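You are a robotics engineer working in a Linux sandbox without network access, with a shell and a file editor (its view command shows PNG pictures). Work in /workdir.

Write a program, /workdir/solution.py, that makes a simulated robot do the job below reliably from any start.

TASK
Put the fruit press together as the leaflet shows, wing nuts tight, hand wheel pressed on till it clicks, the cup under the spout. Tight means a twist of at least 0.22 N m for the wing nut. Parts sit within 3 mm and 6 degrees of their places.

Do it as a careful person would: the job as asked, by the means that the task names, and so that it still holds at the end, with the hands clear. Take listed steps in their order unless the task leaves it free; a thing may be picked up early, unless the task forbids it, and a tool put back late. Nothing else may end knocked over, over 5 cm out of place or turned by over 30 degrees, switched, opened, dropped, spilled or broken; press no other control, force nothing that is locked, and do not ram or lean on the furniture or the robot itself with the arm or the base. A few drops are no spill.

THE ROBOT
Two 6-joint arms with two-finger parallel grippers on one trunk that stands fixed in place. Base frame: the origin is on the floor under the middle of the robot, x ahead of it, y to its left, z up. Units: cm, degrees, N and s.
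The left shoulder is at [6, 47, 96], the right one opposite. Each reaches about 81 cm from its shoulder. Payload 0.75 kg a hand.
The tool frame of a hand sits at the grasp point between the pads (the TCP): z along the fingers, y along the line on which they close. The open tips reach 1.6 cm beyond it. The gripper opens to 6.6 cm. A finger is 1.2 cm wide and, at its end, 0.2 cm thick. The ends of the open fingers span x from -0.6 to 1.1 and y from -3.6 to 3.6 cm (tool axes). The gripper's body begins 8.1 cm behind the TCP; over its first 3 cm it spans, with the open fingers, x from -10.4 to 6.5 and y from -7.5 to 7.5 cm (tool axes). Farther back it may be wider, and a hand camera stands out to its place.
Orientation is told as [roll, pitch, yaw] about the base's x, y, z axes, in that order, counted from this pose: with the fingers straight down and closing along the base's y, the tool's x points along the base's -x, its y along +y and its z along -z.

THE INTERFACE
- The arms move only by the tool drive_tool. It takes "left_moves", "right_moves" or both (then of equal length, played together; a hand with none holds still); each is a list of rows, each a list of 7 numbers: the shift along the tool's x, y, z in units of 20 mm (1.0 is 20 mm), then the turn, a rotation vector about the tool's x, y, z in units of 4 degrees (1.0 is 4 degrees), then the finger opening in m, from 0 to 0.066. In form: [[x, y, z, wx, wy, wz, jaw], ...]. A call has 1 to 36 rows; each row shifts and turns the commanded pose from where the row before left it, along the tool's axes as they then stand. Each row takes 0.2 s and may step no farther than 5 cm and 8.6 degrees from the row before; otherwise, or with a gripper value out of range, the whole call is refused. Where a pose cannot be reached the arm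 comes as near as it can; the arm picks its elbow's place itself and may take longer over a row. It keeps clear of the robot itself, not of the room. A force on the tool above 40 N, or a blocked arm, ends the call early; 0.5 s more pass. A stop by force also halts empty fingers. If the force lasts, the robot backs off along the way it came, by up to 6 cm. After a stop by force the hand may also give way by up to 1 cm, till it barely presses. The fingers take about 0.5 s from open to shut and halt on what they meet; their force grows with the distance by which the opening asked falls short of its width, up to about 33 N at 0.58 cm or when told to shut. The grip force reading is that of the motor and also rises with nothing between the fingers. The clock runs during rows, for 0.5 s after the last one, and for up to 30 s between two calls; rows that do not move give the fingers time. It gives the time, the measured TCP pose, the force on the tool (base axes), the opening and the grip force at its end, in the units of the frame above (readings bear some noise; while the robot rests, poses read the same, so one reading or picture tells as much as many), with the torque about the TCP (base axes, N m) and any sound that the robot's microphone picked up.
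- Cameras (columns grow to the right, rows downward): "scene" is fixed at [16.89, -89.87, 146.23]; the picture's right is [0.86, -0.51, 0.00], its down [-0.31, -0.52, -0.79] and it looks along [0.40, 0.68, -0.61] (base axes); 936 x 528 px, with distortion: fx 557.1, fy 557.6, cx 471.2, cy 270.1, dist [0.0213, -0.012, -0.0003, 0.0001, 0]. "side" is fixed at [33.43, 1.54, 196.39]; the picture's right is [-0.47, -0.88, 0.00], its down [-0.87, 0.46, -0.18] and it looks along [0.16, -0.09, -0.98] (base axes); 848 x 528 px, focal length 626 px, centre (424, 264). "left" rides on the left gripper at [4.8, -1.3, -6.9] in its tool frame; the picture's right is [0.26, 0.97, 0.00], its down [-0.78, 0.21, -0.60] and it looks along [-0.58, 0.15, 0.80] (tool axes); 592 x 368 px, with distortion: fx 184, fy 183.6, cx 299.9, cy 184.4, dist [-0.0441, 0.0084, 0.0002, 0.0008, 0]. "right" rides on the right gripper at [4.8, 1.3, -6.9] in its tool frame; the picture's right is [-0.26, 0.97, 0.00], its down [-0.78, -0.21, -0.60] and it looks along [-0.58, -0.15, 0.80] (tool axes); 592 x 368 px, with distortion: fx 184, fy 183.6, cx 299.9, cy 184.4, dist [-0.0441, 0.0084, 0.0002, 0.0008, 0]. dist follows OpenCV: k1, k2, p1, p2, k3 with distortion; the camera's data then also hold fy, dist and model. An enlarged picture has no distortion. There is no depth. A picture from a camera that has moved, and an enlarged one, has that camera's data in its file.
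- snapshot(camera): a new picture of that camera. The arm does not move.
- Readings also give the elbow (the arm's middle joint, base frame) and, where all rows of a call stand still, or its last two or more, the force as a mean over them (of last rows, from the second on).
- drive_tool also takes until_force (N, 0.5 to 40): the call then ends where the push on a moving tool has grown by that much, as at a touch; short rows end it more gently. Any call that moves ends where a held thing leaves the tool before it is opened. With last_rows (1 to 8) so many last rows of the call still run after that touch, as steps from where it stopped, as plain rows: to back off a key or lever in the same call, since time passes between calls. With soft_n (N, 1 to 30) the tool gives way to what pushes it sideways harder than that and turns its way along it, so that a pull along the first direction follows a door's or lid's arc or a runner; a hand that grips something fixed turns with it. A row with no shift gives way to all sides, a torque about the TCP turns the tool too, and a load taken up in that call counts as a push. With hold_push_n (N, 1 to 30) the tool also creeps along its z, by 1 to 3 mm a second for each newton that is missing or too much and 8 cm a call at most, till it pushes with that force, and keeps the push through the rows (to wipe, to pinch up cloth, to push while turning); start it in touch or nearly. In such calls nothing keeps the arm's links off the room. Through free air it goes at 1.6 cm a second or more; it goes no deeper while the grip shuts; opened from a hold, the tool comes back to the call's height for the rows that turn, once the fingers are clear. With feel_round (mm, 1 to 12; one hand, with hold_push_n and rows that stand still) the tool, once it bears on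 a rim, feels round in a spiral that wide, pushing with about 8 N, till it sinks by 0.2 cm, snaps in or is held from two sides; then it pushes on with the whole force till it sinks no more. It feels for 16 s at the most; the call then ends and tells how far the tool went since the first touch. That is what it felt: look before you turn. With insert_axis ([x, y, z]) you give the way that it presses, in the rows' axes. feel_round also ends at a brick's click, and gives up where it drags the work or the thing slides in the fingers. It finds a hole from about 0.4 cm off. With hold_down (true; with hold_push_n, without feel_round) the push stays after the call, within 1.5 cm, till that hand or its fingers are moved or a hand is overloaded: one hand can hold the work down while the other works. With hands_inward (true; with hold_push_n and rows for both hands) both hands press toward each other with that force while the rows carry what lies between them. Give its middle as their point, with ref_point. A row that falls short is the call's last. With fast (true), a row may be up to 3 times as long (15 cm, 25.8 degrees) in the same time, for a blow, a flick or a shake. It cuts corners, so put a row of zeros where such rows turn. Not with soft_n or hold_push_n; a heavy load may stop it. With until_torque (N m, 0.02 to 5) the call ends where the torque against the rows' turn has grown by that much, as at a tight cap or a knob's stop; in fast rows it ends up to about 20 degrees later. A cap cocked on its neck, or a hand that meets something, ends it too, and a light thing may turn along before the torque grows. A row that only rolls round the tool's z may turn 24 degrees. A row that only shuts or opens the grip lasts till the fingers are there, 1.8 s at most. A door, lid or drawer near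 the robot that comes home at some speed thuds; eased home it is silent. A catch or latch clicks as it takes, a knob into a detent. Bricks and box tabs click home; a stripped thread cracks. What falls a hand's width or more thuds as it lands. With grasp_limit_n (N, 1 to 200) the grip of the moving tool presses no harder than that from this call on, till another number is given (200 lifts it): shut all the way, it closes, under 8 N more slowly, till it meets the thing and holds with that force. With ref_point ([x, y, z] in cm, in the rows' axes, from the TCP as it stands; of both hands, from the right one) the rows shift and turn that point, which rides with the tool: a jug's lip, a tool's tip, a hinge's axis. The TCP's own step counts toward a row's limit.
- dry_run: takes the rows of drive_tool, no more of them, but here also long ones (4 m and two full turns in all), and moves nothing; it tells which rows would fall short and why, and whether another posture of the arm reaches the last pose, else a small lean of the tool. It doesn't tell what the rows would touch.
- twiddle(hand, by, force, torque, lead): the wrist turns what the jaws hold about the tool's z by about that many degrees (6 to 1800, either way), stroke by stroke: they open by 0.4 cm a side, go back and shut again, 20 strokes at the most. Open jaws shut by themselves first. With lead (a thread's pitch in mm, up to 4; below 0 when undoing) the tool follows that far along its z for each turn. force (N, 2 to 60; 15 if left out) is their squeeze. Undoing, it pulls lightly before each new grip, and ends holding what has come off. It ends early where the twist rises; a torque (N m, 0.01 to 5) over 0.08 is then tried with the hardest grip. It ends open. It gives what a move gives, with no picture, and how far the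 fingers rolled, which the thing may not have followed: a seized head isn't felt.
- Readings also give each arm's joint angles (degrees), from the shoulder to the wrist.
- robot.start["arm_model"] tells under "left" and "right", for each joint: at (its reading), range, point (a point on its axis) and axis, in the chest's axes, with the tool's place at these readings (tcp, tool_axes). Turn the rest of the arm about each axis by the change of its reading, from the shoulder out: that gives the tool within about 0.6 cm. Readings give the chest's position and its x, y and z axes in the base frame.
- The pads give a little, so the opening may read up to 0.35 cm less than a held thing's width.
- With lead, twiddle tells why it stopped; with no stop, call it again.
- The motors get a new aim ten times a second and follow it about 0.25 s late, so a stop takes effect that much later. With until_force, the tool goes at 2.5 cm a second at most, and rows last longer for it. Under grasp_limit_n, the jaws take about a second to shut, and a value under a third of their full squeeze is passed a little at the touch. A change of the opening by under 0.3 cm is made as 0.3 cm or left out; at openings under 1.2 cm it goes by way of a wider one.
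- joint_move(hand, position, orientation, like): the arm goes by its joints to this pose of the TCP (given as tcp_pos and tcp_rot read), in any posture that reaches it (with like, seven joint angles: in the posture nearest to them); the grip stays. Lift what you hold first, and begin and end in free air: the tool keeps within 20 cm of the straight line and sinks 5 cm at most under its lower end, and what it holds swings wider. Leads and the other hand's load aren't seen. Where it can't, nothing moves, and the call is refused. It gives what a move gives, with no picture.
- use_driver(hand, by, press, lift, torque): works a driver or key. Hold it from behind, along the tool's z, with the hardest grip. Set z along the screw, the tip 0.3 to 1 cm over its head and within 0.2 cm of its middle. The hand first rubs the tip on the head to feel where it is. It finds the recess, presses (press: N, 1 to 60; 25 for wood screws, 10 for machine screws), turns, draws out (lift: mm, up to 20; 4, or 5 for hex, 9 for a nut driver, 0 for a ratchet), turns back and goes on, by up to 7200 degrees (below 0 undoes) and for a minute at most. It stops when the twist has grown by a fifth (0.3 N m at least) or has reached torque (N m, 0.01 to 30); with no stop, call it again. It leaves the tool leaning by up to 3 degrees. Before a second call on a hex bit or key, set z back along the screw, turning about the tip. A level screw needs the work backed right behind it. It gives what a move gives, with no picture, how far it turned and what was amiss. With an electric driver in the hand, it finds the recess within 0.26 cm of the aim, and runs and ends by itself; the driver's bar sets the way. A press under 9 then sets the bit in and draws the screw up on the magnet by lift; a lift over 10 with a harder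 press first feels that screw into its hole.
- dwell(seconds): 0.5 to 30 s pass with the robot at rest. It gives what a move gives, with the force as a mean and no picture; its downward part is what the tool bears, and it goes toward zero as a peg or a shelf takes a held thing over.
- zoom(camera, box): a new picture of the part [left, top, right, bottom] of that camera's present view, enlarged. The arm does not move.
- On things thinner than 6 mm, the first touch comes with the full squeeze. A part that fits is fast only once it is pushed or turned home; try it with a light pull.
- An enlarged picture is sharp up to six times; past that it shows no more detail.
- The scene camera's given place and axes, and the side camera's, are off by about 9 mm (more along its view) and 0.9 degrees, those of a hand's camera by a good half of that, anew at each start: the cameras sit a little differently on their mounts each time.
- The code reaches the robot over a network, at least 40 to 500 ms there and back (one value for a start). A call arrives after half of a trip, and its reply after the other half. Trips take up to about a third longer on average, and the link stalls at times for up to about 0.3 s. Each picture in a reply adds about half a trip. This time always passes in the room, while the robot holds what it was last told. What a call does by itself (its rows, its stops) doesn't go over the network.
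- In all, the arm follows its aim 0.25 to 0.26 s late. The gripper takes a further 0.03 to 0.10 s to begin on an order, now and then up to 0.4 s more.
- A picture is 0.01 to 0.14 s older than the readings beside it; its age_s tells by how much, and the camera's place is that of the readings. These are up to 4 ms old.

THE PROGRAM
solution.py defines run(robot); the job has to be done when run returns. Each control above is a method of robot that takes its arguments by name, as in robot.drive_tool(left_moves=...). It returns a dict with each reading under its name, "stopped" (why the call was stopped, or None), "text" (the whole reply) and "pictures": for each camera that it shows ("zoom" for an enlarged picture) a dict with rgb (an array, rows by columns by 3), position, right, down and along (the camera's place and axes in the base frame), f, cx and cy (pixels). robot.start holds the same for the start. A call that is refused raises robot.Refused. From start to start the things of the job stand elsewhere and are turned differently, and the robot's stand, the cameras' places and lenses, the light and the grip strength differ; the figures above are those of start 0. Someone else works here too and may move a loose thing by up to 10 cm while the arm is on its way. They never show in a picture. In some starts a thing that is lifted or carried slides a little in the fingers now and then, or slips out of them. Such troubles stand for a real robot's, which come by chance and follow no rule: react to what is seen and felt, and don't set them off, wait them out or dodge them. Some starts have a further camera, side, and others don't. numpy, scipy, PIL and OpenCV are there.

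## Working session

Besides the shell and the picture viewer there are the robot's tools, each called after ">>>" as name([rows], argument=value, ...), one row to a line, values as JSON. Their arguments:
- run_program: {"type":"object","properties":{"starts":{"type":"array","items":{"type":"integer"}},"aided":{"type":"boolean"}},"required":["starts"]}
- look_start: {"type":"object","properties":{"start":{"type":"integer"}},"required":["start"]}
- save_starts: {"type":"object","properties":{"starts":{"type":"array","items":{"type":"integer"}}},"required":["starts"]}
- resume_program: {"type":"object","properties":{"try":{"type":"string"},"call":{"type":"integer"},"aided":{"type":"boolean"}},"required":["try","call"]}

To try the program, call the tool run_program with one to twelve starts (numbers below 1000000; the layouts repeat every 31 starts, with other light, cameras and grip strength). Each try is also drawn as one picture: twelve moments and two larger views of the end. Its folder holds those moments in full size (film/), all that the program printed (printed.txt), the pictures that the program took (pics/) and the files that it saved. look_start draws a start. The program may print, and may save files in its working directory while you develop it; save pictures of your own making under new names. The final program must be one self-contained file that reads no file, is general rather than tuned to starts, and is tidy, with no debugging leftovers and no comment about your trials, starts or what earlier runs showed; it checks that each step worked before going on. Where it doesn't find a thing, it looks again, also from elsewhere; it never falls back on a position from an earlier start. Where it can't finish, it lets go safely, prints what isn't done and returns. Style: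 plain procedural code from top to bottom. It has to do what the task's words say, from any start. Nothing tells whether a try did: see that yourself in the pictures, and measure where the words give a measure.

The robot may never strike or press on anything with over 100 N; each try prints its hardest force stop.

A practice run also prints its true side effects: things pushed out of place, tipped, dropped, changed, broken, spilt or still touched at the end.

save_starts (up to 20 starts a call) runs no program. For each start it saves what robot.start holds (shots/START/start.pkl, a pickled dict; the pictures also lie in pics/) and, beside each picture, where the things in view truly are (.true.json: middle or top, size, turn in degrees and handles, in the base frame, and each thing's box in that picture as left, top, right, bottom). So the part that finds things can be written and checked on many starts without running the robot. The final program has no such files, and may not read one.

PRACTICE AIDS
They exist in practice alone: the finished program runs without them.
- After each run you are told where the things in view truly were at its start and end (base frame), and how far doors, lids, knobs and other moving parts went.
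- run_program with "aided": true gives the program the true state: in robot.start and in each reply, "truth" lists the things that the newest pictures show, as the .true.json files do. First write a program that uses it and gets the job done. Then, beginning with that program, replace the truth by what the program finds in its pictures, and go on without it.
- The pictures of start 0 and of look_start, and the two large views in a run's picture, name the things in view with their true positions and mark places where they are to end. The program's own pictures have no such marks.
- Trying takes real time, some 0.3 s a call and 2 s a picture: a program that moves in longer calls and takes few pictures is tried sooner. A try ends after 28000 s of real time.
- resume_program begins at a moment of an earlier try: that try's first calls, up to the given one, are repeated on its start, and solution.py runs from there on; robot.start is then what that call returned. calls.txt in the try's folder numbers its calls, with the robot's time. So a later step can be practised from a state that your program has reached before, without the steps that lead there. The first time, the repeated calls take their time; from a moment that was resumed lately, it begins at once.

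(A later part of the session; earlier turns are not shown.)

```bash
cd /workdir; cat dev/src/f_vision.py dev/src/g_search.py
```

```text
# ---------------------------------------------------------------- fitting models to pictures

def present_stance():
    return {arm.name: (arm.q, arm.opening) for arm in world.arms}


def make_view(camera, picture):
    """The picture as brightness and two colour contrasts, with the robot's stance when it was taken."""
    mix = np.array([[1 / 3, 1 / 3, 1 / 3], [1.5, -1.5, 0], [0, 1, -1]], np.float32)
    image = cv2.GaussianBlur(cv2.transform(np.log(picture['rgb'].astype(np.float32) + 16), mix), (0, 0), 0.8)
    return Record(camera=camera, lens=lens_of(picture), image=image, stance=present_stance(), maps={})


def project(lens, points):
    """Pixels of points in the camera's frame."""
    xy = points[..., :2] / np.maximum(points[..., 2:], 0.3)
    if lens.dist is not None:
        k1, k2, p1, p2, _ = lens.dist
        x, y = xy[..., 0], xy[..., 1]
        r2 = np.minimum(x * x + y * y, 9)
        g = 1 + k1 * r2 + k2 * r2 * r2
        xy = np.stack([x * g + 2 * p1 * x * y + p2 * (r2 + 2 * x * x), y * g + p1 * (r2 + 2 * y * y) + 2 * p2 * x * y], -1)
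    return xy * lens.f + lens.centre


def in_picture(lens, points):
    uv = project(lens, points)
    return np.all((uv > 3) & (uv < lens.size - 4), -1) & (points[..., 2] > 1)


def sample(image, uv):
    uv = uv.astype(np.float32)
    return cv2.remap(image, uv[..., 0], uv[..., 1], cv2.INTER_LINEAR)


def screens(camera, stance, but=None):
    """All that may stand in the camera's line of sight."""
    shapes = shapes_of([thing for thing in world.things if thing is not but], stance)
    for arm in world.arms:
        own = arm_shapes(arm, true_joints(arm, stance), stance[arm.name][1])
        shapes += own[but is arm.fingers:1 if camera.hand is arm else None]
    return shapes


def visible_marks(thing, camera, lens, stance, most=350):
    """Points and directions, in the room, of the thing's marks that the camera sees."""
    kind = thing.kind or fingers(round(stance[thing.hand.name][1], 2))
    T, C = place(thing, stance), place(camera, stance)
    eye = apply(inverse(T), C[:3, 3])
    points = seen_from(kind.marks, eye)
    k = np.nonzero(in_picture(lens, apply(inverse(C) @ T, points)))[0][:3 * most]
    k = k[~blocks(kind, eye, points[k])]
    k = k[~hidden_by(screens(camera, stance, thing), C[:3, 3], apply(T, points[k]))][:most]
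    return apply(T, points[k]), kind.marks[k, 3:6] @ T[:3, :3].T


def grain(view, level):
    """Edge strength times twice the edge's direction, smoothed to that level of a pyramid."""
    if ('grain', level) not in view.maps:
        if level:
            field = cv2.pyrDown(grain(view, level - 1)) * 1.6
        else:
            gx, gy = cv2.Sobel(view.image, cv2.CV_32F, 1, 0) / 4, cv2.Sobel(view.image, cv2.CV_32F, 0, 1) / 4
            xx, xy, yy = (gx * gx).sum(2), (gx * gy).sum(2), (gy * gy).sum(2)
            field = np.dstack([yy - xx, -2 * xy]) / (xx + yy + 0.02)[..., None]
        view.maps['grain', level] = field
    return view.maps['grain', level]


def grain_match(view, level, uv, along):
    field = sample(grain(view, level), uv / 2 ** level)
    x, y = along[..., 0], along[..., 1]
    return field[..., 0] * (x * x - y * y) + field[..., 1] * 2 * x * y


def lock_on(view, uv, along, G, S, spread):
    """The likeliest nudge within the covariance S that lays the marks on edges; G takes nudges to pixels."""
    values, vectors = np.linalg.eigh(S)
    root = vectors * np.sqrt(np.maximum(values, 0))
    pixels = (G[:120] @ root).reshape(-1, 6)
    kept, width = np.zeros((1, 6)), 1.3
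    while width * spread > 0.8:
        tries = kept[world.random.integers(len(kept), size=1200)] + width * world.random.normal(size=(1200, 6))
        tries[:len(kept)] = kept
        level = int(np.clip(np.log2(width * spread / 2.5), 0, 4))
        moved = uv[:120] + (tries @ pixels.T).reshape(len(tries), -1, 2)
        score = grain_match(view, level, moved, along[:120]).mean(1) - 0.004 * np.sum(tries ** 2, 1)
        kept, width = tries[np.argsort(-score)[:20]], width * 0.5
    return root @ kept[0]


def nearest_edges(view, uv, along, reach):
    """How far across each mark the best edge within reach lies, and how clear that edge is."""
    step = max(1.0, reach / 8)
    s = np.arange(-np.ceil(reach / step) - 2, np.ceil(reach / step) + 3) * step
    across = uv[:, None] + s[:, None] * np.c_[-along[:, 1], along[:, 0]][:, None]
    profile = sum(sample(view.image, across + k * along[:, None]) for k in (-1.5, 0, 1.5)) / 3
    slope = norm(profile[:, 2:] - profile[:, :-2])
    inner = slope[:, 1:-1]
    peaks = (inner >= slope[:, :-2]) & (inner > slope[:, 2:]) & (inner > 0.05)
    merit = np.where(peaks, np.sqrt(inner) * np.exp(-(s[2:-2] / reach) ** 2), 0)
    i, j = np.arange(len(uv)), merit.argmax(1)
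    a, b, c = slope[i, j], slope[i, j + 1], slope[i, j + 2]
    return s[j + 2] + step * 0.5 * (a - c) / np.minimum(a - 2 * b + c, -1e-6), peaks[i, j] * np.minimum(b / 0.2, 1)


def measure(thing, view):
    """Fit the thing's model to the view. The result is the nudge of the thing against the camera."""
    points, directions = visible_marks(thing, view.camera, view.lens, view.stance)
    if len(points) < 15:
        return None
    centre, into = points.mean(0), inverse(place(view.camera, view.stance))
    J = sway(thing, centre, view.stance) - sway(view.camera, centre, view.stance)
    S = J @ world.P @ J.T + 1e-8 * np.eye(6)
    scale = view.lens.f[0] / np.median(apply(into, points)[:, 2])
    noise = np.hypot(0.45, 0.015 * scale)

    def linearise(nudge):
        R = rot(nudge[3:])
        levers = (points - centre) @ R.T
        local = apply(into, centre + nudge[:3] + levers)
        uv = project(view.lens, local)
        G = np.stack([project(view.lens, local + 0.01 * axis) - uv for axis in into[:3, :3].T], -1) / 0.01
        along = unit(np.einsum('nij,nj->ni', G, directions @ R.T))
        return uv, along, np.concatenate([G, np.radians(np.cross(levers[:, None], G))], -1)

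    uv, along, G = linearise(np.zeros(6))
    spread = np.sqrt(np.einsum('nij,jk,nik->', G, S, G) / len(G) / 2)
    nudge = lock_on(view, uv, along, G, S, spread)
    for reach in np.array([8, 6, 5, 4, 4]) * noise:
        uv, along, G = linearise(nudge)
        offset, clear = nearest_edges(view, uv, along, reach)
        A = G[:, 1] * along[:, :1] - G[:, 0] * along[:, 1:]
        weight = clear / (1 + (3 * offset / reach) ** 2) ** 2
        weight *= min(0.3, 25 / max(weight.sum(), 1)) / noise ** 2
        H = A.T @ (A * weight[:, None])
        gain = np.linalg.inv(np.eye(6) + H @ S)
        pull = gain @ (A.T @ (weight * (offset + A @ nudge)))
        nudge = S @ pull
    agrees = (clear > 0) & (np.abs(offset) < 2 * noise)
    return Record(J=J, pull=pull, firmness=gain @ H, nudge=nudge, surprise=np.sqrt(nudge @ pull), count=len(points),
                  quality=np.mean(agrees * np.clip(2 * grain_match(view, 0, uv[None], along)[0] + 0.5, 0, 1)))


def believe(fit):
    PJ = world.P @ fit.J.T
    world.x = world.x + PJ @ fit.pull
    world.P = world.P - PJ @ fit.firmness @ PJ.T
    world.P = (world.P + world.P.T) / 2


# ---------------------------------------------------------------- finding things on the table

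TABLE_COLOUR = [5.0, 0.28, 0.33]
COLOURS = {'green': ([-1.1, -0.9, -0.15], [0.6, 0.3, 0.2]), 'slate': ([-1.0, -0.5, -0.5], [0.4, 0.15, 0.15]),
           'red': ([-0.3, 1.0, -0.25], [0.5, 0.4, 0.2]), 'brass': ([-0.4, 0.0, 0.7], [0.6, 0.2, 0.3]),
           'oak': ([-0.6, 0.3, 0.36], [0.4, 0.15, 0.25]), 'pale': ([0.35, -0.27, -0.32], [0.4, 0.1, 0.1]),
           'enamel': ([-0.2, -0.25, -0.3], [0.6, 0.1, 0.12])}
WORK_AREA = np.array([[22.0, -70.0], [92.0, 72.0]])
CELL = 6


def open_sight(view, height):
    """Where, on a coarse grid of the picture, the camera sees down to that height, and the points it sees there."""
    C, lens = place(view.camera, view.stance), view.lens
    uv = np.stack(np.meshgrid(*[np.arange(0, n, CELL, dtype=float) for n in lens.size]), -1)
    xy = (uv - lens.centre) / lens.f
    for _ in range(3):
        xy += (uv - project(lens, np.dstack([xy, np.ones(xy.shape[:2])]))) / lens.f
    rays = np.dstack([xy, np.ones(xy.shape[:2])]) @ C[:3, :3].T
    points = C[:3, 3] + rays * (height - C[2, 3]) / np.minimum(rays[..., 2:], -1e-3)
    sight = np.all((points[..., :2] > WORK_AREA[0] - 10) & (points[..., :2] < WORK_AREA[1] + 10), -1)
    sight[sight] = ~hidden_by(screens(view.camera, view.stance), C[:3, 3], points[sight])
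    return sight, points


def likeness(view, colour, level):
    """How near each pixel comes to the colour, which is told against that of the table."""
    if 'table' not in view.maps:
        sight, points = open_sight(view, TABLE)
        sight &= (np.abs(points[..., 0] - 58) < 20) & (np.abs(points[..., 1]) < 55)
        view.maps['table'] = np.median(view.image[::CELL, ::CELL][sight], 0) if sight.sum() > 150 else TABLE_COLOUR
    if (colour, level) not in view.maps:
        mean, spread = np.array(COLOURS[colour], np.float32)
        view.maps[colour, level] = cv2.pyrDown(likeness(view, colour, level - 1)) if level else np.exp(
            -0.5 * np.sum(((view.image - np.float32(view.maps['table']) - mean) / spread) ** 2, -1))
    return view.maps[colour, level]


def evidence(kind, tries, views, sights, blur, marks):
    """How well the kind's colour and edges show at each of the poses tried, over all views that see it."""
    total, weight = np.zeros(len(tries)), np.full(len(tries), 0.6)
    for view, sight in zip(views, sights):
        T = inverse(place(view.camera, view.stance)) @ tries
        k = np.nonzero(sample(cv2.dilate(sight, np.ones((9, 9))), project(view.lens, T[None, :, :3, 3]) / CELL)[0])[0]
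        if not len(k):
            continue
        R, t = np.swapaxes(T[k, :3, :3], 1, 2), T[k, None, :3, 3]
        level = int(np.clip(np.log2(blur * view.lens.f[0] / max(np.median(t[..., 2]), 5)), 0, 4))
        uv, halo = project(view.lens, kind.spots @ R + t), project(view.lens, kind.halo @ R + t)
        seen, like = sample(sight, uv / CELL), likeness(view, kind.colour, level)
        score = np.mean(seen * (sample(like, uv / 2 ** level) - sample(like, halo / 2 ** level).mean(1, keepdims=True)), 1)
        if marks:
            points = seen_from(kind.marks[:marks], -np.einsum('kij,kj->ki', R, t[:, 0])) @ R + t
            uv = project(view.lens, points)
            along = unit(project(view.lens, points + 0.05 * kind.marks[:marks, 3:6] @ R) - uv)
            score += 2 * seen.mean(1) * grain_match(view, level, uv, along).mean(1)
        total[k] += score
        weight[k] += seen.mean(1)
    for thing in world.things:
        if thing.kind is kind:
            total[distance(kind, apply(inverse(place(thing)), tries[:, :3, :3] @ kind.middle + tries[:, :3, 3])) < 0.9] = 0
    return total / weight


def laid(kind, states):
    """Poses on the table for rows of x, y, yaw and the number of the way to lie."""
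    places = pose(turns(2, states[:, 2]), np.c_[states[:, :2], np.full(len(states), TABLE)])
    return places @ np.array(kind.rests)[states[:, 3].astype(int)]


def search(kind, views, area=WORK_AREA, ways=1):
    """The likeliest poses of the kind within the area, best first, each with its score."""
    height = TABLE + max(apply(kind.rests[0], kind.spots)[:, 2].mean() - 1, 0.1)
    sights = [open_sight(view, height)[0].astype(np.float32) for view in views]
    n = int(np.clip(np.prod(area[1] - area[0]) * 2, 4000, 20000))
    states = np.c_[world.random.uniform(*area, (n, 2)), world.random.uniform(-kind.swing, kind.swing, n), world.random.integers(ways, size=n)]
    scores = evidence(kind, laid(kind, states), views, sights, 0.7, 0)
    for keep, blur, turn in ((40, 1.0, 1), (24, 0.7, 0.4), (16, 0.5, 0.15), (10, 0.3, 0.08), (6, 0.15, 0.04), (6, 0.1, 0.02)):
        states = np.repeat(states[peaks(states, scores, keep)], 50, 0)
        change = world.random.normal(size=(len(states), 3)) * [blur, blur, turn * kind.swing * min(4 / kind.radius, 1) ** 0.5]
        change *= world.random.uniform(0, 1.3, (len(states), 1))
        change[::50] = 0
        states[:, :3] += change
        scores = evidence(kind, laid(kind, states), views, sights, blur, 100 if kind.radius < 10 else 250)
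    best = peaks(states, scores, 3, 3.5)
    return list(zip(laid(kind, states[best]), scores[best]))


def peaks(states, scores, count, apart=1.5):
    scores, best = scores.copy(), []
    while len(best) < count and scores.max() > -np.inf:
        best.append(scores.argmax())
        scores[(norm(states[:, :2] - states[best[-1], :2]) < apart) & (states[:, 3] == states[best[-1], 3])] = -np.inf
    return best
```

```bash
cd /workdir; cat dev/src/h_plan.py dev/src/i_motion.py
```

```text
# ---------------------------------------------------------------- choosing grips and ways

PARK = np.array([0.0, -40, 110, 0, 70, 0])
NEUTRAL = np.array([0.0, 0, 90, 0, 0, 0])
PAD_X_OFFSET = 0.38
TIGHT, ROOMY = 0.12, 1.8


def grips(point, width, tilts, azimuth=0.0, depth=0.8, cost=0.0, spare=1.4, floor=-9.0):
    """Tool poses in a part's frame that close along its y (turned by azimuth), with the camera below or above."""
    found = []
    for tilt in tilts:
        for side in (0, 180):
            R = turns(2, azimuth) @ turns(1, 180 - tilt) @ turns(2, side)
            T = pose(R, point - R @ [PAD_X_OFFSET, 0, depth])
            T[2, 3] += max(floor - apply(T, [(-0.11, 0, 1.6), (0.85, 0, 1.6)])[:, 2].min(), 0)
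            found.append(Record(T=T, width=width, opening=min(width + spare, 6.6), cost=cost + abs(tilt) / 45))
    return found


TILTS = (0, 12, 24, 33, 42, 50, 58, 66, 74, 82, 90)
ROUND = [at(yaw=a) for a in range(0, 360, 12)]
HALVES = [at(), at(yaw=180)]
STRAINER.alike, STRAINER.grips = ROUND, grips([0, 0, 2.25], 1.58, TILTS[:9], depth=0.9, spare=2)
HOOP.alike, HOOP.grips = ROUND, grips([0, 5.68, 0.7], 1.84, range(-56, 57, 8), depth=1.05, floor=0.35)
WHEEL.alike, WHEEL.grips = ROUND, grips([0, 0, 2.1], 2.56, TILTS, depth=1.0, spare=2)
CUP.alike, CUP.grips = ROUND, grips([0, 0, 2.2], 5.18, TILTS[2:9], depth=0.9)
SLEEVE.alike = ROUND + [at(z=SLEEVE_LENGTH) @ pose(turns(0, 180)) @ T for T in ROUND]
SLEEVE.grips = grips([0, 0, 4.8], 2.0, TILTS, depth=0.7, spare=2)
YOKE.alike = HALVES
YOKE.grips = [g for a in range(0, 180, 15) for g in grips([0, 0, 7.8], 1.26, TILTS[4:], a, 0.7, spare=2.4) +
              grips([0, 0, 10.0], 0.94, TILTS[-2:], a, 0.9, 2, 2.4)]
STAVE.alike = HALVES + [at(z=STAVE_LENGTH) @ pose(turns(0, 180)) @ T for T in HALVES]
STAVE.grips = (grips([0, 0, 7.8], 1.0, TILTS, depth=0.6) + grips([-0.8, 0, 8.3], 1.0, TILTS[1:], depth=1.0, cost=1) +
               grips([0, 0, 8.0], 2.8, TILTS, 90, 0.9, 0.5, 1.0) + grips([0, 0, 8.5], 2.8, TILTS[2:], 90, 1.2, 1.2, 0.9))
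NUT.alike = HALVES
NUT.grips = grips([0, 0, 1.5], 3.4, TILTS[2:], 90, 1.15, spare=1.6)


def spot(places, path, costs=0.0):
    """Where a part stands or is to stand: equally good poses, and the shifts that lead out of there."""
    places = np.array(places)
    return Record(places=places, path=np.array(path, float), costs=costs + np.zeros(len(places)), known={})


def resting_spot(kind, T):
    return spot([T @ S for S in kind.alike], [Z * 1.2, Z * 3.2])


def room():
    T = at(*place(world.base)[:2, 3], TABLE)
    return [(TABLE_TOP, T), (WALL, T), (TRUNK, np.eye(4))]


def strain(arm, q):
    """How awkward postures are; infinite for those that the arm can't take."""
    q = q - world.x[arm.error]
    cost = (np.maximum(42 - q[..., 2], 0) / 8 + np.maximum(28 - np.abs(q[..., 4]), 0) / 8 + (q[..., 3] / 100) ** 2 +
            (q[..., 5] / 130) ** 2 + np.maximum(q[..., 4] - 105, 0) / 8)
    return np.where(allowed(q) & (np.abs(q[..., 4]) > 5), cost, np.inf)


def joints_for(arm, T, near=NEUTRAL):
    return backward(arm, shifted(T, -world.x[arm.stand]), near)


def tool_at(arm, q):
    return shifted(forward(arm, q), world.x[arm.stand])


def room_left(arm, q, opening, others):
    """The clearance of the fingers, or that of the rest of the arm less what it needs on top."""
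    shapes = arm_shapes(arm, q, opening)
    if abs(q[4]) > 70 and clearance(shapes[2:3], scenery(shapes[4:5]), 1.0) < 0.5:
        return -1.0
    least = clearance(shapes[1:5], others, 1.5) - 0.5
    return clearance(shapes[:1], others, least) if least > 0 else least


def stance_at(thing, where, arm, grip):
    """The best posture in which the arm has that grip on the thing at the spot and can get away, or None."""
    key = arm.name, id(grip)
    if key not in where.known:
        around = shapes_of([t for t in world.things if t is not thing and not t.hand]) + room()
        others, best = scenery(around), None
        tools, Q, costs = reaches(where, arm, grip)
        for k in np.argsort(costs)[:16]:
            if costs[k] >= (best.cost - 0.3 if best else np.inf):
                break
            least = room_left(arm, Q[k], grip.opening, others)
            for shift in where.path:
                if least > TIGHT:
                    least = min(least, room_left(arm, joints_for(arm, shifted(tools[k], shift), Q[k]), grip.width, others))
            if least <= TIGHT:
                continue
            everything = scenery(around + [(thing.kind, where.places[k])])
            for way in (-tools[k][:3, 2], unit(Z - tools[k][:3, 2]), Z):
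                back = joints_for(arm, shifted(tools[k], np.outer([0, 1.5, 3, 4.5], way)), Q[k])
                tight = least if allowed(back - world.x[arm.error]).all() and np.abs(back - Q[k]).max() < 35 else 0
                for q in back:
                    if tight > TIGHT:
                        tight = min(tight, room_left(arm, q, grip.opening, everything) + 0.1)
                cost = costs[k] + 3 * (1 - tight) ** 2
                if tight > TIGHT and (not best or cost < best.cost - 0.2):
                    best = Record(cost=cost, q=Q[k], index=k, way=way * 4.5, spot=where)
                if tight > min(least - 0.1, 0.5):
                    break
        where.known[key] = best
    return where.known[key]


def reaches(where, arm, grip):
    """Tool poses, postures and their costs for each of the spot's poses."""
    key = 'reach', arm.name, id(grip)
    if key not in where.known:
        tools = where.places @ grip.T
        Q = joints_for(arm, tools)
        costs = where.costs + strain(arm, Q)
        if costs.min() < np.inf:
            out = joints_for(arm, shifted(tools, where.path[-1]), Q)
            costs[~allowed(out - world.x[arm.error]) | (np.abs(out - Q).max(1) > 60)] = np.inf
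        where.known[key] = tools, Q, costs
    return where.known[key]


def best_move(thing, source, target, arms=None, limit=np.inf):
    """The arm and grip that best take the thing from one spot to the other, or None."""
    bounds = [(grip.cost + reaches(source, arm, grip)[2].min() + reaches(target, arm, grip)[2].min(), arm, grip)
              for arm in arms or world.arms for grip in thing.kind.grips]
    best = None
    for bound, arm, grip in sorted(bounds, key=lambda b: b[0]):
        if bound >= (best.cost - 0.5 if best else limit):
            break
        put = stance_at(thing, target, arm, grip)
        take = put and stance_at(thing, source, arm, grip)
        if take and (not best or grip.cost + take.cost + put.cost < best.cost):
            best = Record(cost=grip.cost + take.cost + put.cost, thing=thing, arm=arm, grip=grip, take=take, put=put)
    return best


def free_spots(thing):
    """Empty places on the table within reach of both arms, the handiest first."""
    kind, press = thing.kind, place(world.base)[:3, 3]
    others = scenery(shapes_of([t for t in world.things if t is not thing and not t.hand]))
    grid = np.array([(x, y, TABLE) for x in np.arange(press[0] - 22, press[0] + 16, 1.5) for y in np.arange(-24, 25, 1.5)])
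    far = np.max([norm(grid - arm.shoulder) for arm in world.arms], 0)
    rest = kind.rests[0]
    turned = [0] if len(kind.alike) >= len(ROUND) else range(0, 360 if kind is NUT else 180, 30)
    found = []
    for p in grid[np.argsort(far)[:np.sum(far < 76)]]:
        for yaw in turned:
            T = at(*p, yaw) @ rest
            if any(norm(p - U[:3, 3]) < 4 and abs(wrap(yaw - a)) < 20 for U, a in found):
                continue
            if clearance([(kind, T)], others, 1.1) > 1:
                found.append((T, yaw))
                yield resting_spot(kind, T)


def plan_moves(thing, target):
    """One move that takes the thing to the target, or two by way of a free place on the table."""
    source = resting_spot(thing.kind, place(thing))
    direct = best_move(thing, source, target)
    best, cost = ([direct], direct.cost) if direct else ([], np.inf)
    if cost > 11:
        for tried, stop in enumerate(free_spots(thing)):
            second = best_move(thing, stop, target, limit=cost - 5)
            first = second and best_move(thing, source, stop, limit=cost - 4 - second.cost)
            if first and first.cost + second.cost + 4 < cost:
                best, cost = [first, second], first.cost + second.cost + 4
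            if tried > (8 if best else 80):
                break
    return best


def moving_shapes(arm, q):
    shapes = arm_shapes(arm, q, arm.opening)
    return shapes[:5] + ([(arm.held.kind, tool_at(arm, q) @ own_pose(arm.held))] if arm.held else [])


def hindrances(arm):
    other = world.arms[arm is world.arms[0]]
    return scenery(shapes_of([t for t in world.things if t is not arm.held]) + room() +
                   arm_shapes(other, true_joints(other), other.opening))


def raised(arm, q, height):
    """The posture with the tool at least that high, drawn in as far as the arm's length calls for."""
    T = tool_at(arm, q)
    T[2, 3] = max(T[2, 3], height)
    wrist = T[:3, 3] - T[:3, 2] * HAND - arm.shoulder
    excess = norm(wrist[:2]) - np.sqrt(max(59.0 ** 2 - wrist[2] ** 2, 100))
    T[:2, 3] -= unit(wrist[:2]) * max(excess, 0)
    return joints_for(arm, T, q)


def open_air(arm, start, others):
    """The nearest posture well clear of everything that the tool can go to in a straight line."""
    T, least = tool_at(arm, start), clearance(moving_shapes(arm, start), others, ROOMY)
    inward = unit((arm.shoulder - T[:3, 3]) * [1, 1, 0])
    ways = [Z, -T[:3, 2], Z - T[:3, 2], 3 * Z + inward, Z + inward] + [apply(at(yaw=a), inward + Z / 2) for a in range(0, 360, 40)]
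    best, cost = start, 12 * (ROOMY - least)
    for way in ways:
        q, worst = start, least
        for length in np.arange(1.0, min(cost, 14)):
            last, q = q, joints_for(arm, shifted(T, unit(way) * length), q)
            room = clearance(moving_shapes(arm, q), others, ROOMY)
            worst = min(worst, room)
            if not allowed(q - world.x[arm.error]) or np.abs(q - last).max() > 25 or worst < min(least - 0.15, 0.5):
                break
            if length + 12 * (ROOMY - room) + 8 * (least - worst) < cost:
                best, cost = q, length + 12 * (ROOMY - room) + 8 * (least - worst)
    return best


def route(arm, start, goal, others):
    """Postures that lead from start to goal clear of everything, or None."""
    ends = [(tool_at(arm, q)[:3, 3], clearance(moving_shapes(arm, q), others, 2.0)) for q in (start, goal)]

    def passable(a, b, margin):
        steps = 2 + int(np.abs(b - a) @ [1.2, 1.2, 0.9, 0.4, 0.5, 0.2] / 2.5)
        for q in np.linspace(a, b, steps + 1)[1:][world.random.permutation(steps)]:
            tcp = tool_at(arm, q)[:3, 3]
            need = min([margin] + [least - 0.4 + 0.06 * margin * norm(tcp - p) for p, least in ends])
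            if not allowed(q - world.x[arm.error]) or clearance(moving_shapes(arm, q), others, margin) < need:
                return False
        return True

    ways = [[]] + [[raised(arm, start, z), raised(arm, goal, z)] for z in (88, 94, 100, 106, 112, 118)]
    for via in [PARK] + list((start + goal) / 2 + world.random.normal(size=(12, 6)) * 20 + [0, -25, 15, 0, 0, 0]):
        ways += [[raised(arm, start, z), via, raised(arm, goal, z)] for z in (0, 100, 112)]
    for margin in (2.5, 1.2):
        for way in ways:
            stops = [start] + way + [goal]
            if all(passable(a, b, margin) for a, b in zip(stops, stops[1:])):
                return [b for a, b in zip(stops, stops[1:]) if np.abs(b - a).max() > 0.01]
    return None


# ---------------------------------------------------------------- where the parts belong

def seats(kind, x, y, z, yaw=0.0):
    turned = ROUND if len(kind.alike) >= len(ROUND) or kind is NUT else HALVES
    return [place(world.base) @ at(x, y, z, yaw) @ S for S in turned]


def pocket_spot(k):
    a = 18 + 36 * k
    x, y = POCKET_RADIUS * np.cos(np.radians(a)), POCKET_RADIUS * np.sin(np.radians(a))
    return spot([T for up in (0.1, 0.8, 1.45) for T in seats(STAVE, x, y, TRAY_FLOOR + up, a + 90)],
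                [Z * 1.2, Z * 2.4], np.repeat([0, 1.2, 3], 2))


# ---------------------------------------------------------------- moving the arms
# The joints are soft: a command has to lead its joint by the sag and, the way it moves, by the friction.

class Setback(Exception):
    """A step that did not work and may be tried again."""


def call(control, **arguments):
    reply = getattr(world.robot, control)(**arguments)
    for arm in world.arms:
        q = read_joints(arm, reply)
        loosen(arm, np.abs(q - arm.q))
        arm.q, arm.opening = q, reply[arm.name + '_finger_gap']
    return reply


def sag_and_friction(arm, q):
    T = forward(arm, q)
    r = norm((T[:3, 3] - 14 * T[:3, 2] - arm.shoulder)[:2])
    return np.array([0, -0.024 * r, -0.7, 0, -0.15, 0]), np.array([0.25, 0.0145 * r, 0.45, 0.3, 0.35, 0.3])


def swing_to(arm, aim):
    """Go by the joints; this also makes the command known again after the robot has changed it."""
    aim = np.clip(aim, LOWEST - 1, HIGHEST + 1)
    T = forward(arm, aim)
    angles = Rotation.from_matrix(T[:3, :3] @ FINGERS_DOWN).as_euler('xyz', degrees=True)
    reply = call('joint_move', hand=arm.name, position=T[:3, 3].tolist(), orientation=angles.tolist(),
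                 like=np.insert(aim * arm.mirror, 2, 0).tolist())
    arm.aim = aim
    if reply['stopped']:
        relax(arm)
        raise Setback('the arm met something on its way')


def relax(arm):
    swing_to(arm, arm.q + sag_and_friction(arm, arm.q)[0])


def drive(arm, aims, **options):
    """Send the command through these postures, a row for each."""
    aims = np.clip(aims, LOWEST - 1, HIGHEST + 1)
    poses = forward(arm, np.vstack([arm.aim, aims]))
    rows = [[*step[:3, 3] / 2, *rotvec(step[:3, :3]) / 4, arm.jaw / 100] for step in inverse(poses[:-1]) @ poses[1:]]
    reply = call('drive_tool', **{arm.name + '_moves': np.array(rows).tolist()}, **options)
    arm.aim = aims[-1]
    if reply['stopped']:
        relax(arm)
    return reply


def aims_for(arm, postures):
    """The commands that bring the joints through these true postures."""
    last = true_joints(arm)
    unseen, aims = last - arm.q - arm.bias, []
    lead = arm.aim - arm.q - arm.bias - sag_and_friction(arm, arm.q)[0]
    for q in postures:
        sag, friction = sag_and_friction(arm, q)
        lead = np.clip(lead + 4 * (q - last), -friction, friction)
        aims.append(q - unseen + sag + lead)
        last = q
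    return np.array(aims)


def run_up(arm, goal, way):
    """Draw back along way and come to the goal afresh, so that every joint's friction acts the same each time."""
    q = joints_for(arm, goal, true_joints(arm))
    back = joints_for(arm, shifted(goal, way), q) - q
    back = np.where(back < 0, -1, 1) * np.maximum(np.abs(back), 0.2)
    sag, friction = sag_and_friction(arm, q)
    aim, lead = q - true_joints(arm) + arm.q + sag + arm.bias, -np.sign(back) * friction
    drive(arm, [aim + back * share - lead for share in (0.7, 1, 1)] + [aim + back * share + lead for share in np.linspace(1, 0, 6)])


def learn(arm, miss, point):
    """Correct the commands for a miss of that point of the hand."""
    J = about(jacobian(arm, arm.q), point - tool_pose(arm)[:3, 3]) * np.array([[5], [5], [5], [1], [1], [1]])
    arm.bias = np.clip(arm.bias + np.linalg.solve(J.T @ J + 0.05 * np.eye(6), J.T @ (miss * [5, 5, 5, 1, 1, 1])), -3, 3)


def rest(arm):
    drive(arm, [arm.q + sag_and_friction(arm, arm.q)[0] + arm.bias] * 2)


def postures_to(arm, goals, pace):
    """Postures along straight lines through the tool poses, at most pace apart."""
    q, T, postures = true_joints(arm), tool_pose(arm), []
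    for goal in goals:
        step = gap(T, goal)
        n = 1 + int(max(norm(step[:3]) / pace, norm(step[3:]) / 4))
        for k in range(n):
            q = joints_for(arm, nudged(T, step * (k + 1) / n), q)
            postures.append(q)
        T = goal
    return postures


def follow(arm, postures):
    aims = aims_for(arm, postures)
    for some in np.array_split(aims, 1 + (len(aims) - 1) // 36):
        if drive(arm, some)['stopped']:
            raise Setback('the arm met something on its way')


def glide(arm, *goals, pace=0.5):
    follow(arm, postures_to(arm, goals, pace))


def set_jaws(arm, opening, **options):
    arm.jaw = opening
    drive(arm, [arm.q + sag_and_friction(arm, arm.q)[0] + arm.bias] * 3, **options)


def sweep(arm, stops):
    """Go through the postures by the joints, easing into and out of each."""
    postures = [true_joints(arm)]
    for stop in stops:
        path = np.linspace(postures[-1], stop, 41)
        steps = np.array([gap(A, B) for A, B in zip(forward(arm, path[:-1]), forward(arm, path[1:]))])
        length = np.r_[0, np.cumsum(np.max([norm(steps[:, :3]) / 4.2, norm(steps[:, 3:]) / 7.2, np.abs(np.diff(path, axis=0)).max(1) / 12], 0))]
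        n = int(length[-1]) + 3
        shares = np.cumsum(np.minimum(np.minimum(np.arange(n), np.arange(n)[::-1]) * 0.4 + 0.3, 1))
        postures += [path[0] + (stop - path[0]) * np.interp(s / shares[-1] * length[-1], length, np.linspace(0, 1, 41)) for s in shares]
    arm.bias = np.zeros(6)
    follow(arm, postures[1:])
    if np.abs(true_joints(arm) - stops[-1]).max() > 20:
        relax(arm)
        raise Setback('the arm took another posture')


def travel(arm, goal):
    """Take the arm out into the open, and on to the open air next to the goal."""
    others = hindrances(arm)
    start = open_air(arm, true_joints(arm), others)
    stops = route(arm, start, open_air(arm, goal, others), others)
    if stops is None:
        raise Setback('there is no free way for the arm')
    if np.abs(start - true_joints(arm)).max() > 0.01:
        glide(arm, tool_at(arm, start), pace=0.8)
    if stops:
        sweep(arm, stops)


def other_arm(arm):
    return world.arms[arm is world.arms[0]]


def park(arm):
    if np.abs(arm.q - PARK).max() > 5:
        travel(arm, PARK + world.x[arm.error])
```

```bash
cd /workdir; cat dev/src/j_look.py dev/src/k_handle.py; cat dev/harness.py dev/exp3.py dev/exp4.py dev/exp5.py dev/exp6.py; ls runs | tail
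```

```text
# ---------------------------------------------------------------- looking

OUTLOOKS = np.array([[10.0, -19, 102, 0, 107, -48], [17, -1, 87, 0, 107, -58], [56, 10, 58, 0, 91, 21], [50, -12, 89, 0, 79, 11]])
LOOSE_PARTS = [YOKE, WHEEL, HOOP, STRAINER, CUP, NUT, NUT, SLEEVE, SLEEVE]


def take_view(camera, points=None):
    """A new picture, enlarged round the points if there are any."""
    if points is None:
        picture = world.robot.snapshot(camera=camera.name)['pictures'][camera.name]
    else:
        size = camera.lens.size
        uv = np.clip(project(camera.lens, apply(inverse(place(camera)), points)), 0, size)
        extent = size * np.clip(np.max(np.ptp(uv, axis=0) / size), 1 / 6, 1)
        corner = np.clip((uv.min(0) + uv.max(0) - extent) / 2, 0, size - extent)
        picture = world.robot.zoom(camera=camera.name, box=np.r_[corner, corner + extent].round().tolist())['pictures']['zoom']
    world.P[camera.slot, camera.slot] += np.diag(np.repeat([0.004, 0.015] if camera.hand else [0.01, 0.003], 3) ** 2)
    return make_view(camera, picture)


def fit(thing, view, least=0.45):
    """Measure the thing and believe the result if its edges agree; None if the view does not show it."""
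    found = measure(thing, view)
    if found and found.count > 30:
        if found.quality > least and found.surprise < 7:
            believe(found)
            return True
        return False


def ball(centre, radius):
    return centre + radius * np.vstack([np.eye(3), -np.eye(3)])


def outline(kind, T, margin=1.15):
    return apply(T, kind.middle + (kind.skin[::7] - kind.middle) * margin)


def shows(camera, thing, stance=None):
    """How many of the thing's marks the camera sees, counted up to a hundred."""
    return len(visible_marks(thing, camera, camera.lens, stance or present_stance(), 100)[0])


def look(things, points, cameras):
    """Measure the things round the points with those cameras that see the last of them; tells how often that one fitted."""
    views = [take_view(camera, points) for camera in cameras if shows(camera, things[-1]) > 35]
    return [[fit(thing, view) for thing in things][-1] for view in views].count(True)


def fixed_cameras():
    return [camera for camera in world.cameras if not camera.hand]


def sees(camera, points, stance=None, but=None):
    """The share of the points that lie in the camera's open view."""
    stance = stance or present_stance()
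    C = place(camera, stance)
    return np.mean(in_picture(camera.lens, apply(inverse(C), points)) & ~hidden_by(screens(camera, stance, but), C[:3, 3], points))


def watch(arm, points, but=None, across=np.zeros(3)):
    """Take the hand to where its camera has the points in open view, if possible looking across that direction."""
    centre, size = points.mean(0), norm(points - points.mean(0)).max()
    azimuth, dip, roll, far = [g.ravel() for g in np.meshgrid(range(0, 360, 20), (10, 25, 40, 55, 70, 85), range(0, 360, 45), (15, 23, 34))]
    sight = turns(2, azimuth) @ turns(1, 90 + dip)
    R = sight @ turns(2, roll) @ turns(1, 18)
    Q = joints_for(arm, pose(R, centre - sight[:, :, 2] * (far + size)[:, None] - R @ arm.camera.T[:3, 3]))
    costs = strain(arm, Q) + norm(Q - arm.q) / 150 + far / 12 + 4 * (sight[:, :, 2] @ across) ** 2 + (not across.any()) * (85 - dip) / 40
    others, best = hindrances(arm), (np.inf, None)
    for k in np.argsort(costs)[:300]:
        if costs[k] < best[0] and clearance(moving_shapes(arm, Q[k]), others, 4.0) > 3.5:
            seen = sees(arm.camera, points, {**present_stance(), arm.name: (Q[k] - world.x[arm.error], arm.opening)}, but)
            if seen > 0.4 and costs[k] + 8 * (1 - seen) < best[0]:
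                best = costs[k] + 8 * (1 - seen), Q[k]
    if best[1] is not None:
        travel(arm, best[1])
        rest(arm)
    return best[1] is not None


def free_arms(point):
    return sorted([arm for arm in world.arms if not arm.held], key=lambda arm: norm(point - arm.shoulder))


def find(thing, views, area=WORK_AREA, ways=1):
    """Search the views for the thing and look closer at what may be it. If it is there, it joins the world's things."""
    kind = thing.kind
    for T, score in search(kind, views, area, ways):
        if score < 0.35:
            break
        frame, spots = ball(apply(T, kind.middle), kind.radius + 2.5), apply(T, kind.spots)
        cameras = [camera for camera in world.cameras if sees(camera, spots) > 0.7]
        cameras = cameras or [arm.camera for arm in free_arms(T[:3, 3])[:1] if watch(arm, spots)]
        close = [take_view(camera, frame) for camera in cameras]
        T, score = search(kind, close or views, T[:2, 3] + [[-3, -3], [3, 3]], ways)[0]
        before = world.x, world.P.copy()
        reseat(thing, T, STANDING)
        world.things.append(thing)
        verdicts = [fit(thing, view, 0.42) for view in close or views]
        if score > 0.55 and verdicts.count(True) >= max(verdicts.count(False), 1):
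            return True
        world.things.pop()
        world.x, world.P = before
    return False


def overview(move):
    """Pictures of the whole table from the fixed cameras and from several postures of each free arm."""
    views = [take_view(camera) for camera in fixed_cameras()]
    for arm in free_arms(np.zeros(3)):
        for q in OUTLOOKS * arm.mirror:
            move(arm, q)
            views.append(take_view(arm.camera))
            fit(arm.fingers, views[-1])
        move(arm, PARK)
    return views


def locate(thing, centre):
    """Find a thing that is not where it should be: near there, then from other sides, then anywhere."""
    world.things = [other for other in world.things if other is not thing]
    thing.seated, ways = False, len(thing.kind.rests)
    ground = at(*centre[:2], TABLE + 1)
    area, frame = centre[:2] + [[-14, -14], [14, 14]], apply(ground, ring(13 + thing.kind.radius / 2, 0))
    patch, views = apply(ground, ring(4, 0) + ring(10, 0)), []
    for arm in [None] + free_arms(centre):
        if arm is None or watch(arm, patch):
            views += [take_view(camera, frame) for camera in world.cameras if sees(camera, patch) > 0.2]
            if find(thing, views, area, ways):
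                return
    for arm in free_arms(centre):
        park(arm)
    if not find(thing, overview(travel), WORK_AREA, ways):
        raise Setback(f'the {thing.kind.name} was not found')


def add_thing(kind, T, sigma):
    world.things.append(new_thing(kind, T, sigma))
    return world.things[-1]


def find_base(views):
    guesses = sorted([search(BASE, [view])[0] + (view,) for view in views], key=lambda guess: -guess[1])
    world.base = add_thing(BASE, guesses[0][0], [6, 6, 0.02, 0.1, 0.1, 8])
    if sum(bool(fit(world.base, view, 0.4)) for _, _, view in guesses) < 2:
        raise Setback('the press was not found')


def survey():
    """Look over the table from all sides and find the press and its parts."""
    for arm in world.arms:
        swing_to(arm, (arm.q + PARK) / 2)
        swing_to(arm, PARK)
    views = overview(swing_to)
    find_base(views)
    press = place(world.base)[:2, 3]
    T, score = search(LEAFLET, views, press + [[12, -25], [32, 25]])[0]
    add_thing(LEAFLET, T if score > 0.6 else at(press[0] + 18, press[1], TABLE), STANDING)
    for kind in [FULL_RACK] * 2 + LOOSE_PARTS:
        thing = new_thing(kind, np.eye(4), STANDING)
        if find(thing, views):
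            for view in views if kind is not NUT else []:
                fit(thing, view, 0.5)
            if kind is FULL_RACK:
                thing.kind = RACK
                for slot in RACK_SLOTS:
                    add_thing(STAVE, place(thing) @ slot, [0.3, 0.3, 0.03, 1, 1, 2])


# ---------------------------------------------------------------- taking and setting parts

def near(arm, T, way, posture):
    travel(arm, joints_for(arm, shifted(T, way), posture))


def settle(arm, goal, point, way, tolerance):
    """Come along way until the point (in the tool's frame) lies where the tool pose goal puts it."""
    for _ in range(5):
        run_up(arm, goal, way)
        miss = gap(tool_pose(arm) @ at(*point), goal @ at(*point))
        learn(arm, 0.85 * miss, apply(goal, point))
        if norm(miss[:3]) < tolerance:
            break


def grasp_pose(move):
    return place(move.thing) @ move.thing.kind.alike[move.take.index] @ move.grip.T


def look_in_hand(arm, thing):
    points = np.vstack([outline(thing.kind, place(thing)), ball(tool_pose(arm)[:3, 3], 2.5)])
    return look([arm.fingers, thing], points, [arm.camera])


def hold(arm, thing, grip):
    """The jaws have shut: the thing now lies between the pads, squared to them."""
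    T = inverse(tool_pose(arm)) @ place(thing)
    slip = gap(T, inverse(grip))
    slip[[0, 2, 4]] = 0
    reseat(thing, nudged(T, slip), [0.15, 0.06, 0.15, 1.5, 3, 1.5], arm)
    arm.held, thing.seated = thing, False


def fetch(move):
    arm, thing, way = move.arm, move.thing, move.take.way
    set_jaws(arm, move.grip.opening)
    near(arm, grasp_pose(move), way, move.take.q)
    for shares in ((1, 0.6), (0.2,)):
        if not look_in_hand(arm, thing):
            raise Setback(f'the {thing.kind.name} is not where it was')
        glide(arm, *[shifted(grasp_pose(move), way * share) for share in shares])
    settle(arm, grasp_pose(move), np.zeros(3), way * 0.15, 0.2)
    set_jaws(arm, 0)
    if abs(arm.opening - move.grip.width + 0.15) > 0.4:
        set_jaws(arm, move.grip.opening)
        glide(arm, shifted(tool_pose(arm), way))
        raise Setback(f'the fingers missed the {thing.kind.name}')
    hold(arm, thing, thing.kind.alike[move.take.index] @ move.grip.T)
    start = tool_pose(arm)
    glide(arm, *[shifted(start, shift) for shift in move.take.spot.path])
    look_in_hand(arm, thing)


def seat_of(move):
    return move.put.spot.places[move.put.index] @ inverse(move.thing.kind.alike[move.take.index])


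def tool_for(thing, T):
    return T @ inverse(own_pose(thing))


def let_go(arm, opening, way):
    thing = arm.held
    rest(arm)
    reseat(thing, place(thing), [0.15, 0.15, 0.1, 2, 2, 3])
    arm.held = None
    set_jaws(arm, opening)
    glide(arm, shifted(tool_pose(arm), way))
# development harness: logging, overlays, checkpoints
from load import load
load(globals())
import pickle,time,os,sys,glob,traceback
np.set_printoptions(precision=2,suppress=True,linewidth=200)
G=globals();DEV=Record(n=0,pic=0,t0=time.time(),log=None,views=[],save=True,truth={},reply=None)
def log(*a):
    if DEV.log is None: DEV.log=open('log.txt','a')
    print(f'[{DEV.n}]',*[np.round(x,2) if isinstance(x,(float,np.floating,np.ndarray)) else x for x in a],file=DEV.log,flush=True)
NAMED={k:v for k,v in G.items() if isinstance(v,Record) and hasattr(v,'planes')}
class P_(pickle.Pickler):
    def persistent_id(s,o):
        if isinstance(o,Record):
            for k,v in NAMED.items():
                if o is v: return k
        if isinstance(o,Proxy): return 'robot'
class U_(pickle.Unpickler):
    def persistent_load(s,k): return NAMED.get(k)
def checkpoint(label,extra=None):
    with open(f'ck_{DEV.n}.pkl','wb') as f: P_(f).dump((vars(world),DEV.n,extra))
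    log('== CHECKPOINT',label,f'real {time.time()-DEV.t0:.0f} cpu {time.process_time():.0f}')
def restore(path,robot=None):
    w,DEV.n,extra=U_(open(path,'rb')).load();vars(world).update(w);world.robot=robot;[vars(a).setdefault('bias',np.zeros(6)) for a in world.arms];return extra
class Proxy:
    def __init__(s,r): s._r=r;s.start=r.start;s.Refused=r.Refused
    def __getattr__(s,k):
        def f(**a):
            try: r=getattr(s._r,k)(**a)
            except s._r.Refused as e: log('REFUSED',k,str(e)[:200]);raise
            DEV.n+=1;DEV.reply=r
            if 'truth' in r and k in('zoom','snapshot'): DEV.truth=r['truth']
            head='\n'.join(l for l in r['text'].split('\n') if not l.startswith(('t:','left_','right_','chest','left joints allow','right joints allow')))
            if k not in('zoom','snapshot') and (r['stopped'] or head.strip()): log('TEXT',k,r['stopped'],head[:400].replace('\n',' | '))
            return r
        return f
DEV.verbose=False
_mv=make_view
def make_view(camera,picture):
    flush();v=_mv(camera,picture);v.rgb=picture['rgb'];v.n=DEV.n;v.things=[];DEV.views.append(v);return v
def draw(v,things,scale=1):
    im=v.rgb.copy() if scale==1 else cv2.resize(v.rgb,None,fx=scale,fy=scale,interpolation=cv2.INTER_CUBIC)
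    for t in things:
        P,D=visible_marks(t,v.camera,v.lens,v.stance,600)
        uv=project(v.lens,apply(inverse(place(v.camera,v.stance)),P))
        for u in (uv+0.5)*scale-0.5: cv2.circle(im,(int(u[0]*16),int(u[1]*16)),10,(255,0,255),-1,cv2.LINE_AA,4)
    return im
def flush():
    DEV.views.clear()
_measure=measure
def measure(thing,view):
    f=_measure(thing,view)
    if f and DEV.fits: log('  fit',view.camera.name,f'f{view.lens.f[0]:.0f}',thing.kind.name if thing.kind else 'fingers',f.count,f'q{f.quality:.2f} s{f.surprise:.1f}',f.nudge)
    return f
DEV.fits=False
_fit=fit
def fit(thing,view,*a):
    r=_fit(thing,view,*a)
    if DEV.save and hasattr(view,'rgb') and DEV.fits:
        view.things.append(thing);os.makedirs('ov',exist_ok=True)
        cv2.imwrite(f'ov/{view.n}.jpg',draw(view,view.things)[...,::-1],[1,88])
    return r
def gname(g): return f"{round(np.degrees(np.arccos(np.clip(-g.T[2,2],-1,1))))}{'w' if g.width>2.7 else ''}{'^' if g.T[2,0]>0.01 else ''}"
def inventory():
    for t in world.things: log(' ',t.kind.name,place(t)[:3,3],round(heading(place(t)[:,0])),'seated'*t.seated)
def guarded(f,robot):
    try: f(Proxy(robot))
    except Exception: log(traceback.format_exc());print(traceback.format_exc()[-600:])
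    log(f'END real {time.time()-DEV.t0:.0f} cpu {time.process_time():.0f}')
_fb=find_base
def find_base(views):
    with open('views.pkl','wb') as f: P_(f).dump((vars(world),DEV.n,views))
    _fb(views)
_search=search
def search(kind,views,area=WORK_AREA,ways=1):
    t0=time.process_time();R=_search(kind,views,area,ways)
    if kind is not BASE: log(' search',kind.name,len(views),'|'.join(f'{T[0,3]:.1f},{T[1,3]:.1f},{T[2,3]:.1f} {heading(T[:,0]):.0f} s{q:.2f}' for T,q in R[:2]),f'{time.process_time()-t0:.1f}s')
    return R
from harness import *
def sig(thing,p):
    J=(sway(thing,p)-sway(world.base,p))[:3];return np.sqrt(np.diag(J@world.P@J.T))*10
def insert(move,entry):
    arm,thing=move.arm,move.thing
    rel=inverse(place(world.base))@seat_of(move) if not hasattr(move,'rel') else move.rel;seat=lambda up=0: shifted(place(world.base)@rel,Z*up)
    err=lambda: apply(inverse(seat()),place(thing)[:3,3])*10
    foot=lambda: own_pose(thing)[:3,3]
    near(arm,tool_for(thing,seat()),Z*(entry+1.5),move.put.q)
    pts=lambda: np.vstack([outline(thing.kind,place(thing)),ball(seat(entry)[:3,3],4)])
    look([world.base,thing],pts(),[arm.camera]);log('far',err(),sig(thing,place(thing)[:3,3]))
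    glide(arm,tool_for(thing,seat(entry+1.5)));settle(arm,tool_for(thing,seat(entry+.6)),foot(),Z*.8,.3);rest(arm)
    look([world.base,thing],pts(),[arm.camera]+fixed_cameras());log('looked',err(),sig(thing,place(thing)[:3,3]))
    settle(arm,tool_for(thing,seat(entry+.4)),foot(),Z*.8,.15);log('settled',err(),arm.bias)
    for k in range(9):
        run_up(arm,tool_for(thing,seat(entry-.6)),Z*1.2);e=err();log('peck',e-[0,0,10*entry])
        if e[2]<10*entry-2.5: break
        if k%3==2: look([world.base,thing],pts(),[arm.camera]+fixed_cameras());log('looked',err()-[0,0,10*entry])
        miss=gap(place(thing),seat());miss[2:]=0;learn(arm,.8*miss,place(thing)[:3,3])
    else: return False
    glide(arm,tool_for(thing,seat(-0.4)));log('down',err(),rotvec(seat()[:3,:3].T@place(thing)[:3,:3]))
    return err()[2]<3
def do(thing,target,entry,ms=None):
    ms=ms or plan_moves(thing,target);log('PLAN',thing.kind.name,[(m.arm.name,gname(m.grip),round(float(m.cost),1),int(m.put.index)) for m in ms])
    for m in ms:
        park(other_arm(m.arm))
        try: fetch(m)
        except Setback as e:
            log('SETBACK',e);locate(thing,place(thing)[:3,3]);log('located',place(thing)[:3,3]);return do(thing,target,entry)
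        log('held',m.arm.opening,gap(inverse(m.thing.kind.alike[m.take.index]@m.grip.T),own_pose(thing)))
        checkpoint('held',m)
        e=entry-(seat_of(m)[2,3]-m.put.spot.places[0][2,3]) if m is ms[-1] else 0
        ok=insert(m,e);log('RESULT',ok)
        let_go(m.arm,m.grip.opening,m.put.way);look([world.base,thing],outline(thing.kind,place(thing)),[m.arm.camera]);log('left at',apply(inverse(place(world.base)),place(thing)[:3,3]))
    thing.seated=True;checkpoint('done')
def main(robot):
    restore(SRC,robot);DEV.fits=False
    for k in POCKETS:
        tg=pocket_spot(k)
        P=[best_move(t,resting_spot(STAVE,place(t)),tg) for t in world.things if t.kind is STAVE and not t.seated];P=[p for p in P if p]
        if not P: log('no plan',k);continue
        m=min(P,key=lambda m:m.cost);log('pocket',k);do(m.thing,tg,1.82,[m])
SRC='/workdir/runs/022_start24/ck_83.pkl';POCKETS=[0,8,1,2,7,3,6,4,5]
def run(robot): guarded(main,robot)
from exp3 import *
from why import things
def shot(thing,r=9):
    for c in fixed_cameras():
        v=take_view(c,ball(place(thing)[:3,3],r));cv2.imwrite(f'shot_{DEV.n}.jpg',v.rgb[...,::-1])
def main(robot):
    restore(SRC,robot)
    for t in things(STAVE):
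        if t.seated:
            k=int(heading(place(t)[:2,3]-place(world.base)[:2,3])%360//36);reseat(t,pocket_spot(k).places[0]@at(z=-.1),[.05,.05,.02,.5,.5,1])
    t=[t for t in things(STAVE) if not t.seated][0];ms=plan_moves(t,pocket_spot(1))
    if ms: do(t,pocket_spot(1),1.82,ms);reseat(t,pocket_spot(1).places[0]@at(z=-.1),[.05,.05,.02,.5,.5,1])
    DEV.fits=True
    t=things(HOOP)[0];do(t,spot(seats(HOOP,0,0,13.3),[Z*1.5,Z*3]),1.23);shot(t)
    for y,t in zip((1,-1),things(SLEEVE)[::-1]):
        do(t,spot(seats(SLEEVE,0,y*POST_Y,COLUMN_TOP+.1),[Z*4,Z*8.8]),8.23);shot(t)
    t=things(YOKE)[0];do(t,spot(seats(YOKE,0,0,15.6,90),[Z*1.5,Z*3]),2.31);shot(t,13)
SRC='/workdir/runs/023_start24/ck_318.pkl'
def run(robot): guarded(main,robot)
from exp4 import *
def main(robot):
    set_up(robot);survey();inventory();checkpoint('surveyed')
    S=sorted(things(SLEEVE),key=lambda t:-place(t)[1,3])
    for y,t in zip((1,-1),S):
        do(t,spot(seats(SLEEVE,0,y*POST_Y,COLUMN_TOP+.1),[Z*4,Z*8.8]),8.23)
    t=things(YOKE)[0];do(t,spot(seats(YOKE,0,0,15.6,90),[Z*1.5,Z*3]),2.31)
    for a in world.arms: park(a)
    checkpoint('parked')
def run(robot): guarded(main,robot)
from exp4 import *
def main(robot):
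    restore('/workdir/runs/025_start3/ck_24.pkl',robot);V=[]
    for arm,p in zip(world.arms,([43.5,-16,75],[32,28,75])):
        V+=[take_view(c,ball(np.array(p),4)) for c in fixed_cameras()]
        for az,tilt in ((0,0),(0,45),(70*arm.mirror[0],55)):
            T=pose(turns(2,az)@turns(1,180-tilt),np.array(p)+[0,0,13 if tilt<1 else 9]);T=shifted(T,-T[:3,2]*3)
            try: travel(arm,joints_for(arm,T))
            except Setback as e: log(e);continue
            rest(arm);V.append(take_view(arm.camera,ball(np.array(p),4)))
        park(arm)
    with open('views.pkl','wb') as f: P_(f).dump((vars(world),DEV.n,V))
    from show import grid
    grid([v.rgb for v in V],'/tmp/m.png',cols=4,w=450)
def run(robot): guarded(main,robot)
020_start24
021_start24
022_start24
023_start24
024_start24
025_start24
025_start3
026_start3
027_start24
027_start3
```

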